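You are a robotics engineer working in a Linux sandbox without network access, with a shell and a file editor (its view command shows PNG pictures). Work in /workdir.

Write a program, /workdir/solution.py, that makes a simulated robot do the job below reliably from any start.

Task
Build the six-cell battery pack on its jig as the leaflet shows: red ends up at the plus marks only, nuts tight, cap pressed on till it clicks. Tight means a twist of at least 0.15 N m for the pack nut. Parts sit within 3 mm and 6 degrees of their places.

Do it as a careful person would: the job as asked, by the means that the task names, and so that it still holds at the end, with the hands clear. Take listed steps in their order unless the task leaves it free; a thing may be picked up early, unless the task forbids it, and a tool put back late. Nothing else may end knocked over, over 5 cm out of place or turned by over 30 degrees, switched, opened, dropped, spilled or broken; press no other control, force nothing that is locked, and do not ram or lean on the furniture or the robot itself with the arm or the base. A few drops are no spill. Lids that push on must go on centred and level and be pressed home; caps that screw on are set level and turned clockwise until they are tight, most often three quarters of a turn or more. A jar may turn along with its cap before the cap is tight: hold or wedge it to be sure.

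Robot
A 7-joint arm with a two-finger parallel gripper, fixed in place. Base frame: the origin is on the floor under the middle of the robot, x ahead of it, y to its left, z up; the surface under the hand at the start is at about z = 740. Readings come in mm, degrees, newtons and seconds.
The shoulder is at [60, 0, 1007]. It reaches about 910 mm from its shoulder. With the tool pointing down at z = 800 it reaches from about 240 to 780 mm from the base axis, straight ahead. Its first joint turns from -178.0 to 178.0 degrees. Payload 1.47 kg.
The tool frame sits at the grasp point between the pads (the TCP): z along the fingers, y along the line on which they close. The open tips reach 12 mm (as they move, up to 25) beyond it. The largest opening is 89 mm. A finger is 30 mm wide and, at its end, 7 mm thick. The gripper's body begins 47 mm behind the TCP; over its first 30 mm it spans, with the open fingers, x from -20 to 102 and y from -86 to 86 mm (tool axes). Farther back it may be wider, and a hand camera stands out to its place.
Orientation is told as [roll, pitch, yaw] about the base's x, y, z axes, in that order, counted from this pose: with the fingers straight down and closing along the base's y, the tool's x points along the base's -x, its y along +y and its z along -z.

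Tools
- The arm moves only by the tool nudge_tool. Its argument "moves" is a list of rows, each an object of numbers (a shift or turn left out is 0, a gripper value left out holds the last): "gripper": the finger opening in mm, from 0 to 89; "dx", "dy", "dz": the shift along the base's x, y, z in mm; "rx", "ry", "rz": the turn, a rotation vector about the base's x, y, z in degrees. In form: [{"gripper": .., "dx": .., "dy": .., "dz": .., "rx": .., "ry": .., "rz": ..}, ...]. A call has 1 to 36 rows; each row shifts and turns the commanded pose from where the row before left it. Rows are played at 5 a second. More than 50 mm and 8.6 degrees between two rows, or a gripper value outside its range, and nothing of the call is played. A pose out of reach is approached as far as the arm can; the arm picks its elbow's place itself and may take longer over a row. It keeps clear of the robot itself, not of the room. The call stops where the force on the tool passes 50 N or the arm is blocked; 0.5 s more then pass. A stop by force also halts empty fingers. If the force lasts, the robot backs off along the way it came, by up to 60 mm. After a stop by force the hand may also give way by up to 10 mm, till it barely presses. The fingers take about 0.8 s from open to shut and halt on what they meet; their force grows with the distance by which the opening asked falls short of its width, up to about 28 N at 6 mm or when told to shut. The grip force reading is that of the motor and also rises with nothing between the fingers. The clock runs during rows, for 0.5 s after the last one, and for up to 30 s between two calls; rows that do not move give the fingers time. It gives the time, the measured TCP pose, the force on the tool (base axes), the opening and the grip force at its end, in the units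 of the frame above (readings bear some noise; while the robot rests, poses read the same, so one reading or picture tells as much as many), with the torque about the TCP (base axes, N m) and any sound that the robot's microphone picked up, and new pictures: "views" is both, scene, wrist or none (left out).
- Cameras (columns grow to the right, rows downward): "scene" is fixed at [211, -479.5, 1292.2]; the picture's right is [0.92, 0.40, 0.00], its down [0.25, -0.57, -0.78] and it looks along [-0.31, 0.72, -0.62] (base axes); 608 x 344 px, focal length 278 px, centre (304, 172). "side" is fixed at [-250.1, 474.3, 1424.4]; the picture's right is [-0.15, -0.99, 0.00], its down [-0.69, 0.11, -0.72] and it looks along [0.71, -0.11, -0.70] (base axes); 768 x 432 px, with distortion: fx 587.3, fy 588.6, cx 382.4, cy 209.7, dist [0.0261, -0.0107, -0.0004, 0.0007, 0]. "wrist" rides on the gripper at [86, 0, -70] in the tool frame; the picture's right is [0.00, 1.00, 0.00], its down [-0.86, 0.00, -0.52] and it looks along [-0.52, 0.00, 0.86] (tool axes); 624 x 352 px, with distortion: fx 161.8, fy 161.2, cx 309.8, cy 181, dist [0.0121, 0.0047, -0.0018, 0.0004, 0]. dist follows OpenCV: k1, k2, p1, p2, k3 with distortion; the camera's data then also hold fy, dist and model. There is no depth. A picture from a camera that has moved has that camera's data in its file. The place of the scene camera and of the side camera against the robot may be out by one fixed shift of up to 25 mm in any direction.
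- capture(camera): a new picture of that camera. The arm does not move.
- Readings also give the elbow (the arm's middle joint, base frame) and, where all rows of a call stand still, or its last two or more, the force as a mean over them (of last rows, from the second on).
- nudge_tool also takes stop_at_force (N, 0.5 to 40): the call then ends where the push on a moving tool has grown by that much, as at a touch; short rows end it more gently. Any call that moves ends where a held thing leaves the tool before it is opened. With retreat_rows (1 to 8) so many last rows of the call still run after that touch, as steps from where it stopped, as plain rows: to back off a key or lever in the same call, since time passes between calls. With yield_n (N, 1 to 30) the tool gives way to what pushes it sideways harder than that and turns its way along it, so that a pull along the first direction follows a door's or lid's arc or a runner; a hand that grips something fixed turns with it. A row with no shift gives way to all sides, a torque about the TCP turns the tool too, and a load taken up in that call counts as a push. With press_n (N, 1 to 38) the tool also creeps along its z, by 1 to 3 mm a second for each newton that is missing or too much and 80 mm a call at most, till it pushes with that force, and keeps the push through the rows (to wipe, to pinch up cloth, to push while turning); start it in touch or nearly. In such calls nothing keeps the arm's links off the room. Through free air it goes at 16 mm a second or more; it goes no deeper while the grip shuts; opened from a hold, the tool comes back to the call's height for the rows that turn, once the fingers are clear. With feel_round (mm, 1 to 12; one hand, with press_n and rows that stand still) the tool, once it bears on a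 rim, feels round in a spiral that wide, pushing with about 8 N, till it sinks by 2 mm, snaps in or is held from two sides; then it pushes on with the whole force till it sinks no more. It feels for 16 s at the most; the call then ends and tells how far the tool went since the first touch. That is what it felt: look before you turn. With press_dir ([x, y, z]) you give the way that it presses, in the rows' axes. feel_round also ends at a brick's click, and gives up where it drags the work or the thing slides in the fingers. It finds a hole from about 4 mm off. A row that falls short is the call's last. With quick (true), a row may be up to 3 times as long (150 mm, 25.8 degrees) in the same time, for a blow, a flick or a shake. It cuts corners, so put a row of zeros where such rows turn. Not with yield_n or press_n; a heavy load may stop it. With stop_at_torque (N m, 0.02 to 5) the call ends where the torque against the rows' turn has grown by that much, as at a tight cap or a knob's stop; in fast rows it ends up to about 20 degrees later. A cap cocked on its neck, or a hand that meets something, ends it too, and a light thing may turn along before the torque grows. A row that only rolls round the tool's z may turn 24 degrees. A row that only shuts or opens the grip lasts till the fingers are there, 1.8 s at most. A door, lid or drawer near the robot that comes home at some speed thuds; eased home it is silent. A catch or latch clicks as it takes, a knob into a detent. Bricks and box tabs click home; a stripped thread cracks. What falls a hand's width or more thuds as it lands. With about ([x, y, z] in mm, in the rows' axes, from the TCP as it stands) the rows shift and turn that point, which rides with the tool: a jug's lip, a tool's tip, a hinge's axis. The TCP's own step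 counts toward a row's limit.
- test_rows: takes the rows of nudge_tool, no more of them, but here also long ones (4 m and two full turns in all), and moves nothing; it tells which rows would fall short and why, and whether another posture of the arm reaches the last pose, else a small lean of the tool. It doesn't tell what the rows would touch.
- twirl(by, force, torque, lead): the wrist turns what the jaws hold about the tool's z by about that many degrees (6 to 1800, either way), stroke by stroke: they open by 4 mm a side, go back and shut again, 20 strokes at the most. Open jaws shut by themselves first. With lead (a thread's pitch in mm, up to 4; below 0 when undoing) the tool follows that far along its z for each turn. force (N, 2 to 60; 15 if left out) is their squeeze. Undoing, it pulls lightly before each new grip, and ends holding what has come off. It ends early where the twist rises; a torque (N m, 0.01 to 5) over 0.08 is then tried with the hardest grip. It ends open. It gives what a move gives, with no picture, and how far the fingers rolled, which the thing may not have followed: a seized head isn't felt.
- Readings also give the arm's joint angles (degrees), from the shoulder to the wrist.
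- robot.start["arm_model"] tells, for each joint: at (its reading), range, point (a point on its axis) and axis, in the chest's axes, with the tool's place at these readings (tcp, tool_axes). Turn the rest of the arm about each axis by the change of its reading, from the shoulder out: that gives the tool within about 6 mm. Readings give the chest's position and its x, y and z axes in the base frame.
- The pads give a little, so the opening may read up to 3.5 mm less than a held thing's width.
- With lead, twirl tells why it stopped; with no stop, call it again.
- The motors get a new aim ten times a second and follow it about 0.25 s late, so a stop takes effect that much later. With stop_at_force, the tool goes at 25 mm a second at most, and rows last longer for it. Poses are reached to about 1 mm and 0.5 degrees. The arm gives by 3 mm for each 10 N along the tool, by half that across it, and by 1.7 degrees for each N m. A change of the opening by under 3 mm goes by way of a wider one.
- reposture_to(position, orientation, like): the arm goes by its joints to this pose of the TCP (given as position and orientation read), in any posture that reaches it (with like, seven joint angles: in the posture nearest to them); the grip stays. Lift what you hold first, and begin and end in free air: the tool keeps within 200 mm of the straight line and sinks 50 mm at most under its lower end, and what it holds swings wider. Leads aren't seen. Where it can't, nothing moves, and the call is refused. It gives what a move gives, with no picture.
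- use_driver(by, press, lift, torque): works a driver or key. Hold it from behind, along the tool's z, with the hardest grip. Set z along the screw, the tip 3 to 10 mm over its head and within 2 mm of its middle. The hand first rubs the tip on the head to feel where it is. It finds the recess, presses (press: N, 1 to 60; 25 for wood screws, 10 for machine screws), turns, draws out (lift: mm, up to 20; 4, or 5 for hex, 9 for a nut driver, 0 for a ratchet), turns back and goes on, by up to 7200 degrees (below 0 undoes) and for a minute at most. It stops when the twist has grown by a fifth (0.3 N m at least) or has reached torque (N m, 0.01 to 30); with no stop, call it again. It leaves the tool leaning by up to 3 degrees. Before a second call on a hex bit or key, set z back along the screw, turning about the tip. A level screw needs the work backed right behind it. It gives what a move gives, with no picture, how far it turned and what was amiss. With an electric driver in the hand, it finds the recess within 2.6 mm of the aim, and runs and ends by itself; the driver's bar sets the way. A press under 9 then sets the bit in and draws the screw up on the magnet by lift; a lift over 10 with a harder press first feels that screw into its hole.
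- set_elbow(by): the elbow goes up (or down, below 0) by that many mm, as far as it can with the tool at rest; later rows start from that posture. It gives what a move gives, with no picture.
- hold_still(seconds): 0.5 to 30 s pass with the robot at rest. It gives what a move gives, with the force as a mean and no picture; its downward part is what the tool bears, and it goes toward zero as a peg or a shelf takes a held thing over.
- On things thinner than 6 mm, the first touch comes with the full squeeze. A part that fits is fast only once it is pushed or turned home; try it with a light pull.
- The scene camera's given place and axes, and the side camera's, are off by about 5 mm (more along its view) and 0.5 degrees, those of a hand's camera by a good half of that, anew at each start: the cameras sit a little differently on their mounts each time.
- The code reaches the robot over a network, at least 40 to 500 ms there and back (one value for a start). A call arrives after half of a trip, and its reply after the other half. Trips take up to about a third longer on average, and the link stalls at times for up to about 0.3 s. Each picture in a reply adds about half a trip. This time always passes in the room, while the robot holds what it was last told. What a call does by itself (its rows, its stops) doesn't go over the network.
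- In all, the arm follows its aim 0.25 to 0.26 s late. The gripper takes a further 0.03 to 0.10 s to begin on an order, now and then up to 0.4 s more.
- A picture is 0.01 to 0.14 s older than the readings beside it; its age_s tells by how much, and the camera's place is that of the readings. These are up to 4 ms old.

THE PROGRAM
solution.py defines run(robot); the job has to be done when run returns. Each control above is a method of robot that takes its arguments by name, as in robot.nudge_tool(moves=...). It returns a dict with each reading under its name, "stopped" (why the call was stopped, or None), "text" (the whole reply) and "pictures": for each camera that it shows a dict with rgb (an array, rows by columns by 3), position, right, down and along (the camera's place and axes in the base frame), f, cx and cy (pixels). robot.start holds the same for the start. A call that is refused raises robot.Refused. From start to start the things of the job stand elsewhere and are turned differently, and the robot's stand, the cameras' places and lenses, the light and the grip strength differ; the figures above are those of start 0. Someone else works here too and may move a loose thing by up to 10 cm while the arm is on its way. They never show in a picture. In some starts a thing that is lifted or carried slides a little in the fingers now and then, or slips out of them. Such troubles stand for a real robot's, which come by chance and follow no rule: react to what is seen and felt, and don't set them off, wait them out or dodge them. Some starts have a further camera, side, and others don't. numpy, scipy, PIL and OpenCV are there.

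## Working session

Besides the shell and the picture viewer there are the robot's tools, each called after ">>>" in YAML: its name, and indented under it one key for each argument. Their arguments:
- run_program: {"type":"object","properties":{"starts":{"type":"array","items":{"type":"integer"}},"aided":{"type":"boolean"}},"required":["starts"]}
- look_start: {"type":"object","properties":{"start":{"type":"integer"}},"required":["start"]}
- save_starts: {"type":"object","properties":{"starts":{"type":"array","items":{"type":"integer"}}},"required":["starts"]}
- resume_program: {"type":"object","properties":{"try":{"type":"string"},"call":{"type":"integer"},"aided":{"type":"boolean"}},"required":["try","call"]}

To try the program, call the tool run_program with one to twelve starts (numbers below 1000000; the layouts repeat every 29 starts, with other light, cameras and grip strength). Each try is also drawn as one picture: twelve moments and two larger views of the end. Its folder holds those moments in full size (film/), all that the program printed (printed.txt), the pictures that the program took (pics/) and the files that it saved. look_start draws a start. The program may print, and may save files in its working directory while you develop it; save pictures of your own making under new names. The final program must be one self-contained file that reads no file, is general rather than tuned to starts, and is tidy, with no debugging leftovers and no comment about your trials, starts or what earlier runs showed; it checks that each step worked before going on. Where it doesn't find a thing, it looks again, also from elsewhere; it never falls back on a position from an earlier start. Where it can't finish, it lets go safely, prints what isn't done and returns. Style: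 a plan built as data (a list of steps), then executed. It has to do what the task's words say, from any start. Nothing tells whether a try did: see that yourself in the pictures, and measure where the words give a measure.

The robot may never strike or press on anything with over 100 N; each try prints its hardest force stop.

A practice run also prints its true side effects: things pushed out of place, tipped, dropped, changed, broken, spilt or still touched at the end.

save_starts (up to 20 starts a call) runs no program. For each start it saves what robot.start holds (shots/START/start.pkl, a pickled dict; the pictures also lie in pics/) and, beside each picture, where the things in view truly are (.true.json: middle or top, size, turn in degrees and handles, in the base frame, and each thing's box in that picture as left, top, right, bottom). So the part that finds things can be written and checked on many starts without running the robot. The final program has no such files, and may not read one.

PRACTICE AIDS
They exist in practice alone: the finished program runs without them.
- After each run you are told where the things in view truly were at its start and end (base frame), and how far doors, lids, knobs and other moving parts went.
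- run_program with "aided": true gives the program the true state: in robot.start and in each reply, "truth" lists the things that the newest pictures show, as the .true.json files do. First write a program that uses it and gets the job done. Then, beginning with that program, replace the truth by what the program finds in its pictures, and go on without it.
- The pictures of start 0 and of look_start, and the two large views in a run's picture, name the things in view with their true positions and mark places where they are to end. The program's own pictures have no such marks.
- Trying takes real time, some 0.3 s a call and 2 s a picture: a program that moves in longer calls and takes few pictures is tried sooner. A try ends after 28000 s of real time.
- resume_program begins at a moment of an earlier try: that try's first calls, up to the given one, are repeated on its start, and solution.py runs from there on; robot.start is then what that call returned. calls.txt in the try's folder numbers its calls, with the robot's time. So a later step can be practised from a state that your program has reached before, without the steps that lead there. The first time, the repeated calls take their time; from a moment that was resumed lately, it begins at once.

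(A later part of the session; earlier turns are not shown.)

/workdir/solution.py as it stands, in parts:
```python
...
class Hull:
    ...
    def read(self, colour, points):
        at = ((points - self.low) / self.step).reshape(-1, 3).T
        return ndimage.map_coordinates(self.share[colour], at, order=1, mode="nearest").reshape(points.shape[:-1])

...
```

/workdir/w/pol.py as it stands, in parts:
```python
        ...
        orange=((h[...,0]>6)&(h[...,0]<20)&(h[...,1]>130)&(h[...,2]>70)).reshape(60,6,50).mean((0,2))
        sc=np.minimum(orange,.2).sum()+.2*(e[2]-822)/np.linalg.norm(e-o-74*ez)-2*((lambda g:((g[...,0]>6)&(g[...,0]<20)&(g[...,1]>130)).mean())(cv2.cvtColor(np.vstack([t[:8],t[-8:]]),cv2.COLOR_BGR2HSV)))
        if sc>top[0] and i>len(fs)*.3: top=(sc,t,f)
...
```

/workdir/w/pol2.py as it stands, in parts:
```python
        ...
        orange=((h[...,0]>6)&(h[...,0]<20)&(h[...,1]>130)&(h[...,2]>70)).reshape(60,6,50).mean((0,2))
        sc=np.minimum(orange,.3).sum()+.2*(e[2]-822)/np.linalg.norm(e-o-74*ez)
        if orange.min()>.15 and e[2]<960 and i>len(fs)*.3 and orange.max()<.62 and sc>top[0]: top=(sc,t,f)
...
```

>>> run_program:
  starts: [173,174,175,176,177,178,179,180,181,182,183,184]
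  aided: false

```text
start 173: the program ran to its end; ended at 1169 s after 439 calls; force stops 0; side effects: none; picture: runs/053_start173/film.png
truly, at the start (base frame, mm): cell holder middle [617.0, 14.0, 783.0], turned -81.0 degrees; battery cell middle [398.0, 156.0, 780.0], turned -90.0 degrees; battery cell middle [398.0, 104.0, 780.0], turned -90.0 degrees; battery cell middle [410.0, 248.0, 775.0], turned 47.0 degrees; battery cell middle [450.0, 104.0, 780.0], turned -90.0 degrees; battery cell middle [555.0, 139.0, 775.0], turned -85.0 degrees; battery cell middle [502.0, 104.0, 780.0], turned -90.0 degrees; cell spacer middle [379.0, -70.0, 760.0], turned -81.0 degrees; contact board middle [314.0, 154.0, 748.0], turned 66.0 degrees; pack nut middle [467.0, -179.0, 751.0], turned 25.0 degrees; pack nut middle [380.0, -308.0, 746.0], turned 69.0 degrees; connector cap middle [325.0, -273.0, 748.0], turned -92.0 degrees; cell stand middle [450.0, 130.0, 750.0], turned -90.0 degrees; pack parts board middle [348.0, -74.0, 747.0], turned -81.0 degrees; nut board middle [450.0, -242.0, 747.0], turned -90.0 degrees; battery pack leaflet middle [780.0, -27.0, 873.0], turned -94.0 degrees
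truly, at the end (base frame, mm): cell holder middle [475.0, -60.0, 791.0], turned -90.0 degrees; battery cell middle [475.0, -72.0, 787.0], turned 157.0 degrees; battery cell middle [475.0, -96.0, 787.0], turned 166.0 degrees; battery cell middle [475.0, -48.0, 787.0], turned -56.0 degrees; battery cell middle [475.0, -120.0, 787.0], turned 141.0 degrees; battery cell middle [475.0, 0.0, 787.0], turned -7.0 degrees; battery cell middle [475.0, -24.0, 787.0], turned 163.0 degrees; cell spacer middle [475.0, -59.0, 815.0], turned -90.0 degrees; contact board middle [475.0, -60.0, 830.0], turned -90.0 degrees; pack nut middle [475.0, 22.0, 831.0], turned 157.0 degrees; pack nut middle [475.0, -142.0, 831.0], turned -34.0 degrees; connector cap middle [475.0, -60.0, 835.0], turned -90.0 degrees; pack parts board middle [348.0, -74.0, 747.0], turned -81.0 degrees; cell stand middle [450.0, 130.0, 750.0], turned -90.0 degrees; nut board middle [450.0, -242.0, 747.0], turned -90.0 degrees; battery pack leaflet middle [780.0, -27.0, 873.0], turned -94.0 degrees
Looking round: the cell wasn't found.
The pack is built.

start 174: the program ran to its end; ended at 979 s after 383 calls; force stops 0; side effects: none; picture: runs/053_start174/film.png
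truly, at the start (base frame, mm): cell holder middle [413.0, 462.0, 783.0], turned 134.0 degrees; battery cell middle [136.0, 498.0, 780.0], turned -45.0 degrees; battery cell middle [173.0, 461.0, 780.0], turned -45.0 degrees; battery cell middle [231.0, 642.0, 775.0], turned -150.0 degrees; battery cell middle [209.0, 498.0, 780.0], turned -45.0 degrees; battery cell middle [341.0, 594.0, 775.0], turned 63.0 degrees; battery cell middle [246.0, 535.0, 780.0], turned -45.0 degrees; cell spacer middle [254.0, 302.0, 760.0], turned -47.0 degrees; contact board middle [209.0, 259.0, 763.0], turned -47.0 degrees; pack nut middle [423.0, 276.0, 747.0], turned -124.0 degrees; pack nut middle [545.0, 406.0, 746.0], turned -143.0 degrees; connector cap middle [425.0, 131.0, 748.0], turned -177.0 degrees; pack parts board middle [231.0, 280.0, 747.0], turned -47.0 degrees; nut board middle [454.0, 253.0, 747.0], turned -45.0 degrees; cell stand middle [191.0, 516.0, 750.0], turned -45.0 degrees; battery pack leaflet middle [472.0, 691.0, 873.0], turned -35.0 degrees
truly, at the end (base frame, mm): cell holder middle [343.0, 400.0, 791.0], turned -45.0 degrees; battery cell middle [385.0, 357.0, 787.0], turned 11.0 degrees; battery cell middle [300.0, 443.0, 787.0], turned 0.0 degrees; battery cell middle [368.0, 374.0, 787.0], turned -16.0 degrees; battery cell middle [317.0, 425.0, 787.0], turned 2.0 degrees; battery cell middle [334.0, 408.0, 787.0], turned 78.0 degrees; battery cell middle [351.0, 391.0, 787.0], turned 11.0 degrees; cell spacer middle [342.0, 400.0, 815.0], turned -45.0 degrees; contact board middle [343.0, 400.0, 830.0], turned -45.0 degrees; pack nut middle [285.0, 458.0, 831.0], turned 0.0 degrees; pack nut middle [401.0, 342.0, 831.0], turned 73.0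 degrees; connector cap middle [343.0, 400.0, 835.0], turned -45.0 degrees; pack parts board middle [231.0, 280.0, 747.0], turned -47.0 degrees; nut board middle [454.0, 253.0, 747.0], turned -45.0 degrees; cell stand middle [190.0, 516.0, 750.0], turned -45.0 degrees; battery pack leaflet middle [472.0, 691.0, 873.0], turned -35.0 degrees
The pack is built.

start 175: the program ran to its end; ended at 1017 s after 378 calls; force stops 0; side effects: none; picture: runs/053_start175/film.png
truly, at the start (base frame, mm): cell holder middle [408.0, 582.0, 783.0], turned -50.0 degrees; battery cell middle [242.0, 462.0, 780.0], turned -45.0 degrees; battery cell middle [279.0, 426.0, 780.0], turned -45.0 degrees; battery cell middle [214.0, 414.0, 775.0], turned 79.0 degrees; battery cell middle [315.0, 462.0, 780.0], turned -45.0 degrees; battery cell middle [263.0, 588.0, 775.0], turned -39.0 degrees; battery cell middle [352.0, 499.0, 780.0], turned -45.0 degrees; cell spacer middle [352.0, 289.0, 760.0], turned -50.0 degrees; contact board middle [385.0, 335.0, 748.0], turned -52.0 degrees; pack nut middle [543.0, 287.0, 748.0], turned 80.0 degrees; pack nut middle [658.0, 385.0, 746.0], turned 113.0 degrees; connector cap middle [476.0, 136.0, 748.0], turned 138.0 degrees; pack parts board middle [328.0, 269.0, 747.0], turned -50.0 degrees; nut board middle [560.0, 218.0, 747.0], turned -45.0 degrees; cell stand middle [297.0, 481.0, 750.0], turned -45.0 degrees
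truly, at the end (base frame, mm): cell holder middle [449.0, 364.0, 791.0], turned -45.0 degrees; battery cell middle [491.0, 322.0, 787.0], turned -155.0 degrees; battery cell middle [407.0, 407.0, 787.0], turned -1.0 degrees; battery cell middle [441.0, 373.0, 787.0], turned -14.0 degrees; battery cell middle [424.0, 390.0, 787.0], turned -2.0 degrees; battery cell middle [475.0, 339.0, 787.0], turned 11.0 degrees; battery cell middle [457.0, 356.0, 787.0], turned -143.0 degrees; cell spacer middle [449.0, 365.0, 815.0], turned -45.0 degrees; contact board middle [449.0, 365.0, 830.0], turned -45.0 degrees; pack nut middle [391.0, 422.0, 831.0], turned 155.0 degrees; pack nut middle [507.0, 306.0, 831.0], turned -30.0 degrees; connector cap middle [449.0, 365.0, 835.0], turned 135.0 degrees; pack parts board middle [328.0, 269.0, 747.0], turned -50.0 degrees; nut board middle [560.0, 218.0, 747.0], turned -45.0 degrees; cell stand middle [297.0, 480.0, 750.0], turned -45.0 degrees; battery pack leaflet middle [616.0, 647.0, 873.0], turned -47.0 degrees
The pack is built.

start 176: the program ran to its end; ended at 1004 s after 380 calls; force stops 0; side effects: none; picture: runs/053_start176/film.png
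truly, at the start (base frame, mm): cell holder middle [468.0, 597.0, 783.0], turned 119.0 degrees; battery cell middle [277.0, 498.0, 780.0], turned -45.0 degrees; battery cell middle [281.0, 410.0, 775.0], turned 67.0 degrees; battery cell middle [246.0, 553.0, 775.0], turned -175.0 degrees; battery cell middle [351.0, 498.0, 780.0], turned -45.0 degrees; battery cell middle [213.0, 599.0, 775.0], turned 27.0 degrees; battery cell middle [387.0, 535.0, 780.0], turned -45.0 degrees; cell spacer middle [411.0, 326.0, 760.0], turned -45.0 degrees; contact board middle [391.0, 176.0, 748.0], turned -45.0 degrees; pack nut middle [566.0, 308.0, 748.0], turned 102.0 degrees; pack nut middle [624.0, 488.0, 746.0], turned 132.0 degrees; connector cap middle [523.0, 252.0, 748.0], turned -75.0 degrees; pack parts board middle [389.0, 304.0, 747.0], turned -45.0 degrees; nut board middle [595.0, 253.0, 747.0], turned -45.0 degrees; red motor arm middle [635.0, 44.0, 770.0], turned -45.0 degrees
truly, at the end (base frame, mm): cell holder middle [484.0, 400.0, 791.0], turned -45.0 degrees; battery cell middle [527.0, 357.0, 787.0], turned -97.0 degrees; battery cell middle [442.0, 442.0, 787.0], turned 140.0 degrees; battery cell middle [476.0, 408.0, 787.0], turned 86.0 degrees; battery cell middle [459.0, 425.0, 787.0], turned 45.0 degrees; battery cell middle [510.0, 374.0, 787.0], turned -69.0 degrees; battery cell middle [493.0, 391.0, 787.0], turned -121.0 degrees; cell spacer middle [484.0, 400.0, 815.0], turned 135.0 degrees; contact board middle [485.0, 400.0, 830.0], turned -45.0 degrees; pack nut middle [427.0, 458.0, 831.0], turned 172.0 degrees; pack nut middle [542.0, 341.0, 831.0], turned 35.0 degrees; connector cap middle [485.0, 400.0, 835.0], turned -45.0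 degrees; pack parts board middle [389.0, 304.0, 747.0], turned -45.0 degrees; nut board middle [595.0, 253.0, 747.0], turned -45.0 degrees; cell stand middle [333.0, 517.0, 750.0], turned -45.0 degrees; battery pack leaflet middle [728.0, 616.0, 873.0], turned -44.0 degrees
The pack is built.

start 177: the program ran to its end; ended at 1144 s after 370 calls; force stops 0; side effects: none; picture: runs/053_start177/film.png
truly, at the start (base frame, mm): cell holder middle [622.0, 397.0, 783.0], turned -51.0 degrees; battery cell middle [242.0, 462.0, 780.0], turned -45.0 degrees; battery cell middle [248.0, 409.0, 775.0], turned 10.0 degrees; battery cell middle [242.0, 570.0, 775.0], turned 177.0 degrees; battery cell middle [315.0, 462.0, 780.0], turned -45.0 degrees; battery cell middle [382.0, 600.0, 775.0], turned 161.0 degrees; battery cell middle [352.0, 499.0, 780.0], turned -45.0 degrees; cell spacer middle [375.0, 291.0, 760.0], turned -45.0 degrees; contact board middle [420.0, 128.0, 748.0], turned -21.0 degrees; pack nut middle [560.0, 218.0, 752.0], turned -45.0 degrees; pack nut middle [576.0, 257.0, 752.0], turned 134.0 degrees; connector cap middle [500.0, 241.0, 748.0], turned 107.0 degrees; red motor arm middle [599.0, 9.0, 770.0], turned -45.0 degrees; yellow motor arm middle [645.0, 55.0, 770.0], turned -45.0 degrees; nut board middle [560.0, 218.0, 747.0], turned -45.0 degrees; yellow propeller middle [699.0, 107.0, 750.0], turned -47.0 degrees
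truly, at the end (base frame, mm): cell holder middle [449.0, 364.0, 791.0], turned -45.0 degrees; battery cell middle [492.0, 322.0, 787.0], turned -167.0 degrees; battery cell middle [407.0, 406.0, 787.0], turned 76.0 degrees; battery cell middle [475.0, 339.0, 787.0], turned 141.0 degrees; battery cell middle [424.0, 389.0, 787.0], turned 24.0 degrees; battery cell middle [441.0, 372.0, 787.0], turned 85.0 degrees; battery cell middle [458.0, 356.0, 787.0], turned -135.0 degrees; cell spacer middle [449.0, 364.0, 815.0], turned -45.0 degrees; contact board middle [450.0, 364.0, 830.0], turned -45.0 degrees; pack nut middle [507.0, 306.0, 831.0], turned 158.0 degrees; pack nut middle [392.0, 422.0, 831.0], turned 157.0 degrees; connector cap middle [450.0, 364.0, 835.0], turned 135.0 degrees; pack parts board middle [354.0, 269.0, 747.0], turned -45.0 degrees; nut board middle [560.0, 218.0, 747.0], turned -45.0 degrees; cell stand middle [297.0, 481.0, 750.0], turned -45.0 degrees; battery pack leaflet middle [646.0, 561.0, 873.0], turned -45.0 degrees
The pack is built.

start 178: the program ran to its end; ended at 1123 s after 408 calls; force stops 0; side effects: none; picture: runs/053_start178/film.png
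truly, at the start (base frame, mm): cell holder middle [457.0, 459.0, 783.0], turned -54.0 degrees; battery cell middle [147.0, 500.0, 780.0], turned -46.0 degrees; battery cell middle [130.0, 382.0, 775.0], turned 69.0 degrees; battery cell middle [55.0, 480.0, 775.0], turned 49.0 degrees; battery cell middle [220.0, 500.0, 780.0], turned -46.0 degrees; battery cell middle [160.0, 610.0, 775.0], turned -93.0 degrees; battery cell middle [257.0, 536.0, 780.0], turned -46.0 degrees; cell spacer middle [268.0, 289.0, 760.0], turned -48.0 degrees; contact board middle [221.0, 247.0, 763.0], turned -48.0 degrees; pack nut middle [511.0, 217.0, 746.0], turned -116.0 degrees; pack nut middle [466.0, 369.0, 746.0], turned 56.0 degrees; connector cap middle [480.0, 176.0, 748.0], turned -73.0 degrees; pack parts board middle [244.0, 268.0, 747.0], turned -48.0 degrees; cell stand middle [202.0, 518.0, 750.0], turned -46.0 degrees; black plug middle [53.0, 633.0, 747.0], turned -45.0 degrees; nut board middle [454.0, 253.0, 747.0], turned -45.0 degrees
truly, at the end (base frame, mm): cell holder middle [343.0, 400.0, 791.0], turned -45.0 degrees; battery cell middle [385.0, 357.0, 787.0], turned 6.0 degrees; battery cell middle [301.0, 443.0, 787.0], turned 124.0 degrees; battery cell middle [368.0, 374.0, 787.0], turned 72.0 degrees; battery cell middle [317.0, 425.0, 787.0], turned 11.0 degrees; battery cell middle [334.0, 408.0, 787.0], turned 72.0 degrees; battery cell middle [351.0, 391.0, 787.0], turned 23.0 degrees; cell spacer middle [343.0, 400.0, 815.0], turned -45.0 degrees; contact board middle [343.0, 400.0, 830.0], turned -45.0 degrees; pack nut middle [285.0, 458.0, 831.0], turned -112.0 degrees; pack nut middle [401.0, 342.0, 831.0], turned -103.0 degrees; connector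 cap middle [343.0, 400.0, 835.0], turned -44.0 degrees; pack parts board middle [244.0, 268.0, 747.0], turned -48.0 degrees; cell stand middle [202.0, 518.0, 750.0], turned -46.0 degrees; nut board middle [454.0, 253.0, 747.0], turned -45.0 degrees; battery pack leaflet middle [472.0, 670.0, 873.0], turned -47.0 degrees
Trying to put on the first nut: the nut is no longer where it was.
The pack is built.

start 179: the program ran to its end; ended at 1392 s after 439 calls; force stops 0; side effects: none; picture: runs/053_start179/film.png
truly, at the start (base frame, mm): cell holder middle [505.0, 554.0, 783.0], turned -53.0 degrees; battery cell middle [277.0, 498.0, 780.0], turned -45.0 degrees; battery cell middle [230.0, 400.0, 775.0], turned -40.0 degrees; battery cell middle [287.0, 602.0, 775.0], turned 176.0 degrees; battery cell middle [351.0, 498.0, 780.0], turned -45.0 degrees; battery cell middle [248.0, 562.0, 775.0], turned 141.0 degrees; battery cell middle [387.0, 535.0, 780.0], turned -45.0 degrees; cell spacer middle [386.0, 331.0, 760.0], turned -37.0 degrees; contact board middle [453.0, 170.0, 752.0], turned 157.0 degrees; pack nut middle [493.0, 321.0, 746.0], turned 168.0 degrees; pack nut middle [616.0, 335.0, 746.0], turned 117.0 degrees; connector cap middle [595.0, 265.0, 747.0], turned -115.0 degrees; pack parts board middle [367.0, 306.0, 747.0], turned -37.0 degrees; cell stand middle [332.0, 516.0, 750.0], turned -45.0 degrees; black plug middle [195.0, 633.0, 747.0], turned -45.0 degrees
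truly, at the end (base frame, mm): cell holder middle [485.0, 399.0, 791.0], turned -45.0 degrees; battery cell middle [527.0, 357.0, 787.0], turned 139.0 degrees; battery cell middle [442.0, 442.0, 787.0], turned 28.0 degrees; battery cell middle [476.0, 408.0, 787.0], turned 130.0 degrees; battery cell middle [460.0, 425.0, 787.0], turned 13.0 degrees; battery cell middle [510.0, 374.0, 787.0], turned 49.0 degrees; battery cell middle [493.0, 391.0, 787.0], turned -152.0 degrees; cell spacer middle [485.0, 399.0, 815.0], turned -45.0 degrees; contact board middle [485.0, 400.0, 830.0], turned -45.0 degrees; pack nut middle [427.0, 457.0, 831.0], turned 135.0 degrees; pack nut middle [543.0, 341.0, 831.0], turned 4.0 degrees; connector cap middle [485.0, 400.0, 835.0], turned -44.0 degrees; pack parts board middle [367.0, 306.0, 747.0], turned -37.0 degrees; cell stand middle [332.0, 516.0, 750.0], turned -45.0 degrees; nut board middle [659.0, 272.0, 747.0], turned -42.0 degrees; battery pack leaflet middle [685.0, 623.0, 873.0], turned -37.0 degrees
Trying to put in cell 2 with its red end up: a move ended early: stopped in row 1: the held thing left the tool; the commanded pose is now the measured one.
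The pack is built.

start 180: the program ran to its end; ended at 1111 s after 385 calls; force stops 0; side effects: none; picture: runs/053_start180/film.png
truly, at the start (base frame, mm): 
truly, at the end (base frame, mm): cell holder middle [475.0, -160.0, 791.0], turned -90.0 degrees; battery cell middle [475.0, -220.0, 787.0], turned 164.0 degrees; battery cell middle [475.0, -100.0, 787.0], turned -131.0 degrees; battery cell middle [475.0, -148.0, 787.0], turned -104.0 degrees; battery cell middle [475.0, -172.0, 787.0], turned 170.0 degrees; battery cell middle [475.0, -196.0, 787.0], turned -117.0 degrees; battery cell middle [475.0, -124.0, 787.0], turned 175.0 degrees; cell spacer middle [475.0, -160.0, 815.0], turned -90.0 degrees; contact board middle [476.0, -160.0, 830.0], turned -90.0 degrees; pack nut middle [475.0, -242.0, 831.0], turned 96.0 degrees; pack nut middle [475.0, -78.0, 831.0], turned -57.0 degrees; connector cap middle [476.0, -160.0, 835.0], turned 90.0 degrees; pack parts board middle [336.0, -149.0, 747.0], turned -81.0 degrees; nut board middle [450.0, -342.0, 747.0], turned -90.0 degrees; battery pack leaflet middle [772.0, -204.0, 873.0], turned -96.0 degrees; cell stand middle [412.0, 72.0, 750.0], turned -87.0 degrees
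The pack is built.

start 181: the program ran to its end; ended at 1046 s after 396 calls; force stops 0; side effects: none; picture: runs/053_start181/film.png
truly, at the start (base frame, mm): cell holder middle [503.0, 440.0, 783.0], turned -52.0 degrees; battery cell middle [275.0, 404.0, 780.0], turned -40.0 degrees; battery cell middle [388.0, 357.0, 775.0], turned -105.0 degrees; battery cell middle [265.0, 479.0, 775.0], turned -1.0 degrees; battery cell middle [348.0, 411.0, 780.0], turned -40.0 degrees; battery cell middle [432.0, 548.0, 775.0], turned -25.0 degrees; battery cell middle [382.0, 451.0, 780.0], turned -40.0 degrees; cell spacer middle [402.0, 244.0, 760.0], turned -41.0 degrees; contact board middle [361.0, 197.0, 763.0], turned -41.0 degrees; pack nut middle [697.0, 291.0, 746.0], turned 18.0 degrees; pack nut middle [635.0, 297.0, 746.0], turned 63.0 degrees; connector cap middle [580.0, 81.0, 748.0], turned 72.0 degrees; cell stand middle [328.0, 428.0, 750.0], turned -40.0 degrees; pack parts board middle [382.0, 220.0, 747.0], turned -41.0 degrees; black plug middle [195.0, 562.0, 747.0], turned -45.0 degrees; yellow plug middle [173.0, 611.0, 747.0], turned -45.0 degrees
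truly, at the end (base frame, mm): cell holder middle [485.0, 329.0, 791.0], turned -45.0 degrees; battery cell middle [527.0, 286.0, 787.0], turned -104.0 degrees; battery cell middle [443.0, 371.0, 787.0], turned 166.0 degrees; battery cell middle [510.0, 303.0, 787.0], turned -97.0 degrees; battery cell middle [459.0, 354.0, 787.0], turned -132.0 degrees; battery cell middle [476.0, 337.0, 787.0], turned -92.0 degrees; battery cell middle [493.0, 320.0, 787.0], turned -70.0 degrees; cell spacer middle [485.0, 328.0, 815.0], turned -45.0 degrees; contact board middle [485.0, 329.0, 830.0], turned -45.0 degrees; pack nut middle [543.0, 270.0, 831.0], turned -128.0 degrees; pack nut middle [427.0, 387.0, 831.0], turned 55.0 degrees; connector cap middle [485.0, 329.0, 835.0], turned -45.0 degrees; pack parts board middle [382.0, 220.0, 747.0], turned -41.0 degrees; cell stand middle [328.0, 427.0, 750.0], turned -40.0 degrees; nut board middle [595.0, 182.0, 747.0], turned -45.0 degrees; battery pack leaflet middle [657.0, 572.0, 873.0], turned -50.0 degrees
The pack is built.

start 182: the program ran to its end; ended at 1092 s after 440 calls; force stops 0; side effects: none; picture: runs/053_start182/film.png
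truly, at the start (base frame, mm): cell holder middle [498.0, 592.0, 783.0], turned 134.0 degrees; battery cell middle [132.0, 521.0, 780.0], turned -41.0 degrees; battery cell middle [171.0, 487.0, 780.0], turned -41.0 degrees; battery cell middle [163.0, 668.0, 775.0], turned -59.0 degrees; battery cell middle [205.0, 526.0, 780.0], turned -41.0 degrees; battery cell middle [368.0, 759.0, 775.0], turned -139.0 degrees; battery cell middle [239.0, 565.0, 780.0], turned -41.0 degrees; cell spacer middle [313.0, 381.0, 760.0], turned -44.0 degrees; contact board middle [241.0, 353.0, 760.0], turned 143.0 degrees; pack nut middle [403.0, 386.0, 746.0], turned -153.0 degrees; pack nut middle [555.0, 432.0, 746.0], turned 86.0 degrees; connector cap middle [485.0, 195.0, 748.0], turned 173.0 degrees; cell stand middle [186.0, 543.0, 750.0], turned -41.0 degrees; pack parts board middle [292.0, 359.0, 747.0], turned -44.0 degrees; black plug middle [124.0, 704.0, 747.0], turned -45.0 degrees
truly, at the end (base frame, mm): cell holder middle [414.0, 471.0, 791.0], turned -45.0 degrees; battery cell middle [456.0, 428.0, 787.0], turned 40.0 degrees; battery cell middle [371.0, 513.0, 787.0], turned -2.0 degrees; battery cell middle [439.0, 445.0, 787.0], turned -47.0 degrees; battery cell middle [422.0, 462.0, 787.0], turned 68.0 degrees; battery cell middle [405.0, 479.0, 787.0], turned -89.0 degrees; battery cell middle [388.0, 496.0, 787.0], turned 39.0 degrees; cell spacer middle [413.0, 471.0, 815.0], turned -45.0 degrees; contact board middle [414.0, 471.0, 830.0], turned -45.0 degrees; pack nut middle [356.0, 529.0, 831.0], turned 163.0 degrees; pack nut middle [472.0, 413.0, 831.0], turned -81.0 degrees; connector cap middle [414.0, 471.0, 835.0], turned -45.0 degrees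; pack parts board middle [292.0, 359.0, 747.0], turned -44.0 degrees; nut board middle [525.0, 324.0, 747.0], turned -45.0 degrees; cell stand middle [186.0, 543.0, 750.0], turned -41.0 degrees; battery pack leaflet middle [691.0, 622.0, 873.0], turned -52.0 degrees
Trying to put the holder in the jig: a move ended early: stopped in row 1: the held thing left the tool; the commanded pose is now the measured one.
Trying to press on the cap: the cap is no longer where it was.
The pack is built.

start 183: the program ran to its end; ended at 1275 s after 446 calls; force stops 0; side effects: none; picture: runs/053_start183/film.png
truly, at the start (base frame, mm): cell holder middle [544.0, -29.0, 783.0], turned 80.0 degrees; battery cell middle [369.0, 159.0, 780.0], turned -101.0 degrees; battery cell middle [359.0, 108.0, 780.0], turned -101.0 degrees; battery cell middle [438.0, 255.0, 775.0], turned 85.0 degrees; battery cell middle [410.0, 98.0, 780.0], turned -101.0 degrees; battery cell middle [659.0, 155.0, 775.0], turned 75.0 degrees; battery cell middle [461.0, 88.0, 780.0], turned -101.0 degrees; cell spacer middle [303.0, -78.0, 760.0], turned -86.0 degrees; contact board middle [238.0, 54.0, 759.0], turned 100.0 degrees; pack nut middle [423.0, -284.0, 746.0], turned 34.0 degrees; pack nut middle [429.0, -197.0, 746.0], turned 86.0 degrees; connector cap middle [279.0, -280.0, 748.0], turned 179.0 degrees; cell stand middle [415.0, 124.0, 750.0], turned -101.0 degrees; black plug middle [385.0, 310.0, 747.0], turned -90.0 degrees; pack parts board middle [272.0, -80.0, 747.0], turned -86.0 degrees; yellow plug middle [404.0, 360.0, 747.0], turned -90.0 degrees
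truly, at the end (base frame, mm): cell holder middle [425.0, -60.0, 791.0], turned -90.0 degrees; battery cell middle [425.0, -119.0, 787.0], turned -179.0 degrees; battery cell middle [425.0, 1.0, 787.0], turned -10.0 degrees; battery cell middle [425.0, -47.0, 787.0], turned -143.0 degrees; battery cell middle [425.0, -71.0, 787.0], turned -168.0 degrees; battery cell middle [425.0, -95.0, 787.0], turned -116.0 degrees; battery cell middle [425.0, -23.0, 787.0], turned 145.0 degrees; cell spacer middle [425.0, -59.0, 815.0], turned -90.0 degrees; contact board middle [426.0, -59.0, 830.0], turned -90.0 degrees; pack nut middle [425.0, -142.0, 831.0], turned -44.0 degrees; pack nut middle [425.0, 22.0, 831.0], turned -180.0 degrees; connector cap middle [426.0, -59.0, 835.0], turned 90.0 degrees; pack parts board middle [272.0, -80.0, 747.0], turned -86.0 degrees; cell stand middle [415.0, 124.0, 750.0], turned -101.0 degrees; nut board middle [400.0, -242.0, 747.0], turned -90.0 degrees; battery pack leaflet middle [734.0, -97.0, 873.0], turned -85.0 degrees
Trying to press on the cap: the cap is no longer where it was.
The pack is built.

start 184: the program ran to its end; ended at 1018 s after 383 calls; force stops 0; side effects: none; picture: runs/053_start184/film.png
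truly, at the start (base frame, mm): cell holder middle [531.0, -146.0, 783.0], turned -93.0 degrees; battery cell middle [420.0, 48.0, 780.0], turned -95.0 degrees; battery cell middle [232.0, 30.0, 775.0], turned 13.0 degrees; battery cell middle [348.0, 147.0, 775.0], turned 176.0 degrees; battery cell middle [468.0, -8.0, 780.0], turned -95.0 degrees; battery cell middle [406.0, 102.0, 775.0], turned 94.0 degrees; battery cell middle [519.0, -12.0, 780.0], turned -95.0 degrees; cell spacer middle [303.0, -157.0, 760.0], turned -98.0 degrees; contact board middle [210.0, -101.0, 752.0], turned 82.0 degrees; pack nut middle [373.0, -232.0, 746.0], turned 44.0 degrees; pack nut middle [483.0, -272.0, 746.0], turned 81.0 degrees; connector cap middle [362.0, -292.0, 748.0], turned -115.0 degrees; black plug middle [385.0, 210.0, 747.0], turned -90.0 degrees; cell stand middle [470.0, 18.0, 750.0], turned -95.0 degrees; yellow plug middle [404.0, 260.0, 747.0], turned -90.0 degrees; red plug middle [415.0, 310.0, 747.0], turned -90.0 degrees
truly, at the end (base frame, mm): cell holder middle [425.0, -160.0, 791.0], turned -90.0 degrees; battery cell middle [425.0, -220.0, 787.0], turned -156.0 degrees; battery cell middle [425.0, -148.0, 787.0], turned -52.0 degrees; battery cell middle [426.0, -196.0, 787.0], turned 85.0 degrees; battery cell middle [425.0, -124.0, 787.0], turned 132.0 degrees; battery cell middle [426.0, -100.0, 787.0], turned 32.0 degrees; battery cell middle [425.0, -172.0, 787.0], turned 178.0 degrees; cell spacer middle [425.0, -160.0, 815.0], turned -90.0 degrees; contact board middle [426.0, -160.0, 830.0], turned -90.0 degrees; pack nut middle [425.0, -78.0, 831.0], turned -94.0 degrees; pack nut middle [425.0, -242.0, 831.0], turned -95.0 degrees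; connector cap middle [426.0, -160.0, 835.0], turned -90.0 degrees; pack parts board middle [273.0, -153.0, 747.0], turned -98.0 degrees; cell stand middle [471.0, 18.0, 750.0], turned -95.0 degrees; nut board middle [400.0, -342.0, 747.0], turned -90.0 degrees; battery pack leaflet middle [713.0, -281.0, 873.0], turned -76.0 degrees
The pack is built.
```

```bash
cd /workdir; cmp solution.py runs/053_start184/solution.py && echo "solution.py is the tested file"; grep -n "open(\|pickle\|truth\|import os\|import sys" solution.py; cd w; python3 - <<'E'
s=open('pol.py').read()
s=s.replace("sc=np.minimum(orange,.3).sum()+.2*(e[2]-822)/np.linalg.norm(e-o-74*ez)","sc=np.minimum(orange,.2).sum()+.2*(e[2]-822)/np.linalg.norm(e-o-74*ez)-2*((lambda g:((g[...,0]>6)&(g[...,0]<20)&(g[...,1]>130)).mean())(cv2.cvtColor(np.vstack([t[:8],t[-8:]]),cv2.COLOR_BGR2HSV)))")
open('pol.py','w').write(s)
E
python3 pol.py 053 173:475,-60,-90 174:343,400,-45 175:449,364,-45 176:484,400,-45 177:449,364,-45 178:343,400,-45 179:485,399,-45 180:475,-160,-90 181:485,329,-45 182:414,471,-45 183:425,-60,-90 184:425,-160,-90
python3 - <<'E'
import cv2,glob,numpy as np
t=[]
for s in range(173,185):
    f=sorted(glob.glob(f'/workdir/runs/053_start{s}/pics/*wrist.png'))[-1]
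    im=cv2.resize(cv2.imread(f)[:290,130:494],None,fx=.95,fy=.95); cv2.putText(im,str(s),(5,20),0,.7,(0,255,255),2); t.append(im)
cv2.imwrite('/workdir/w/a.png',np.vstack([np.hstack(t[i:i+4]) for i in (0,4,8)]))
E
```

```text
solution.py is the tested file
```

View /workdir/w/pol.png

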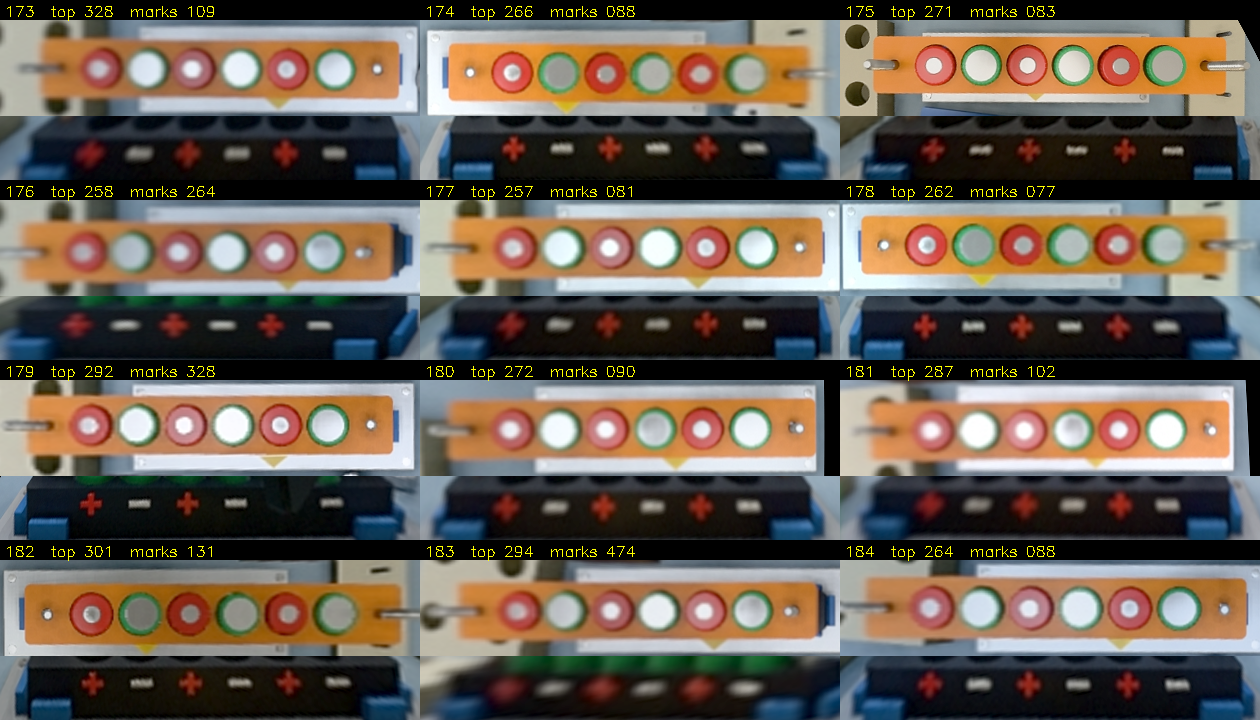

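View /workdir/w/a.png

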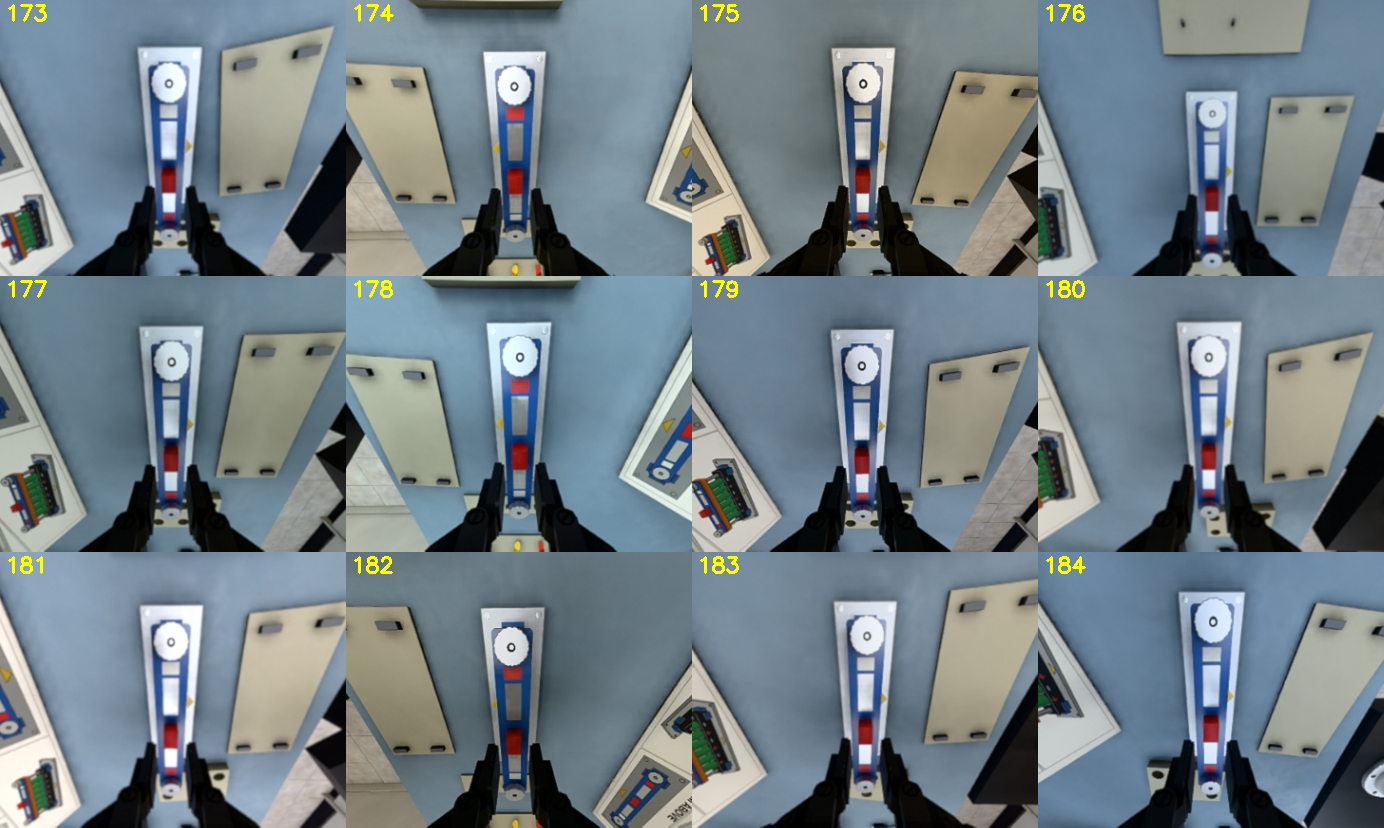

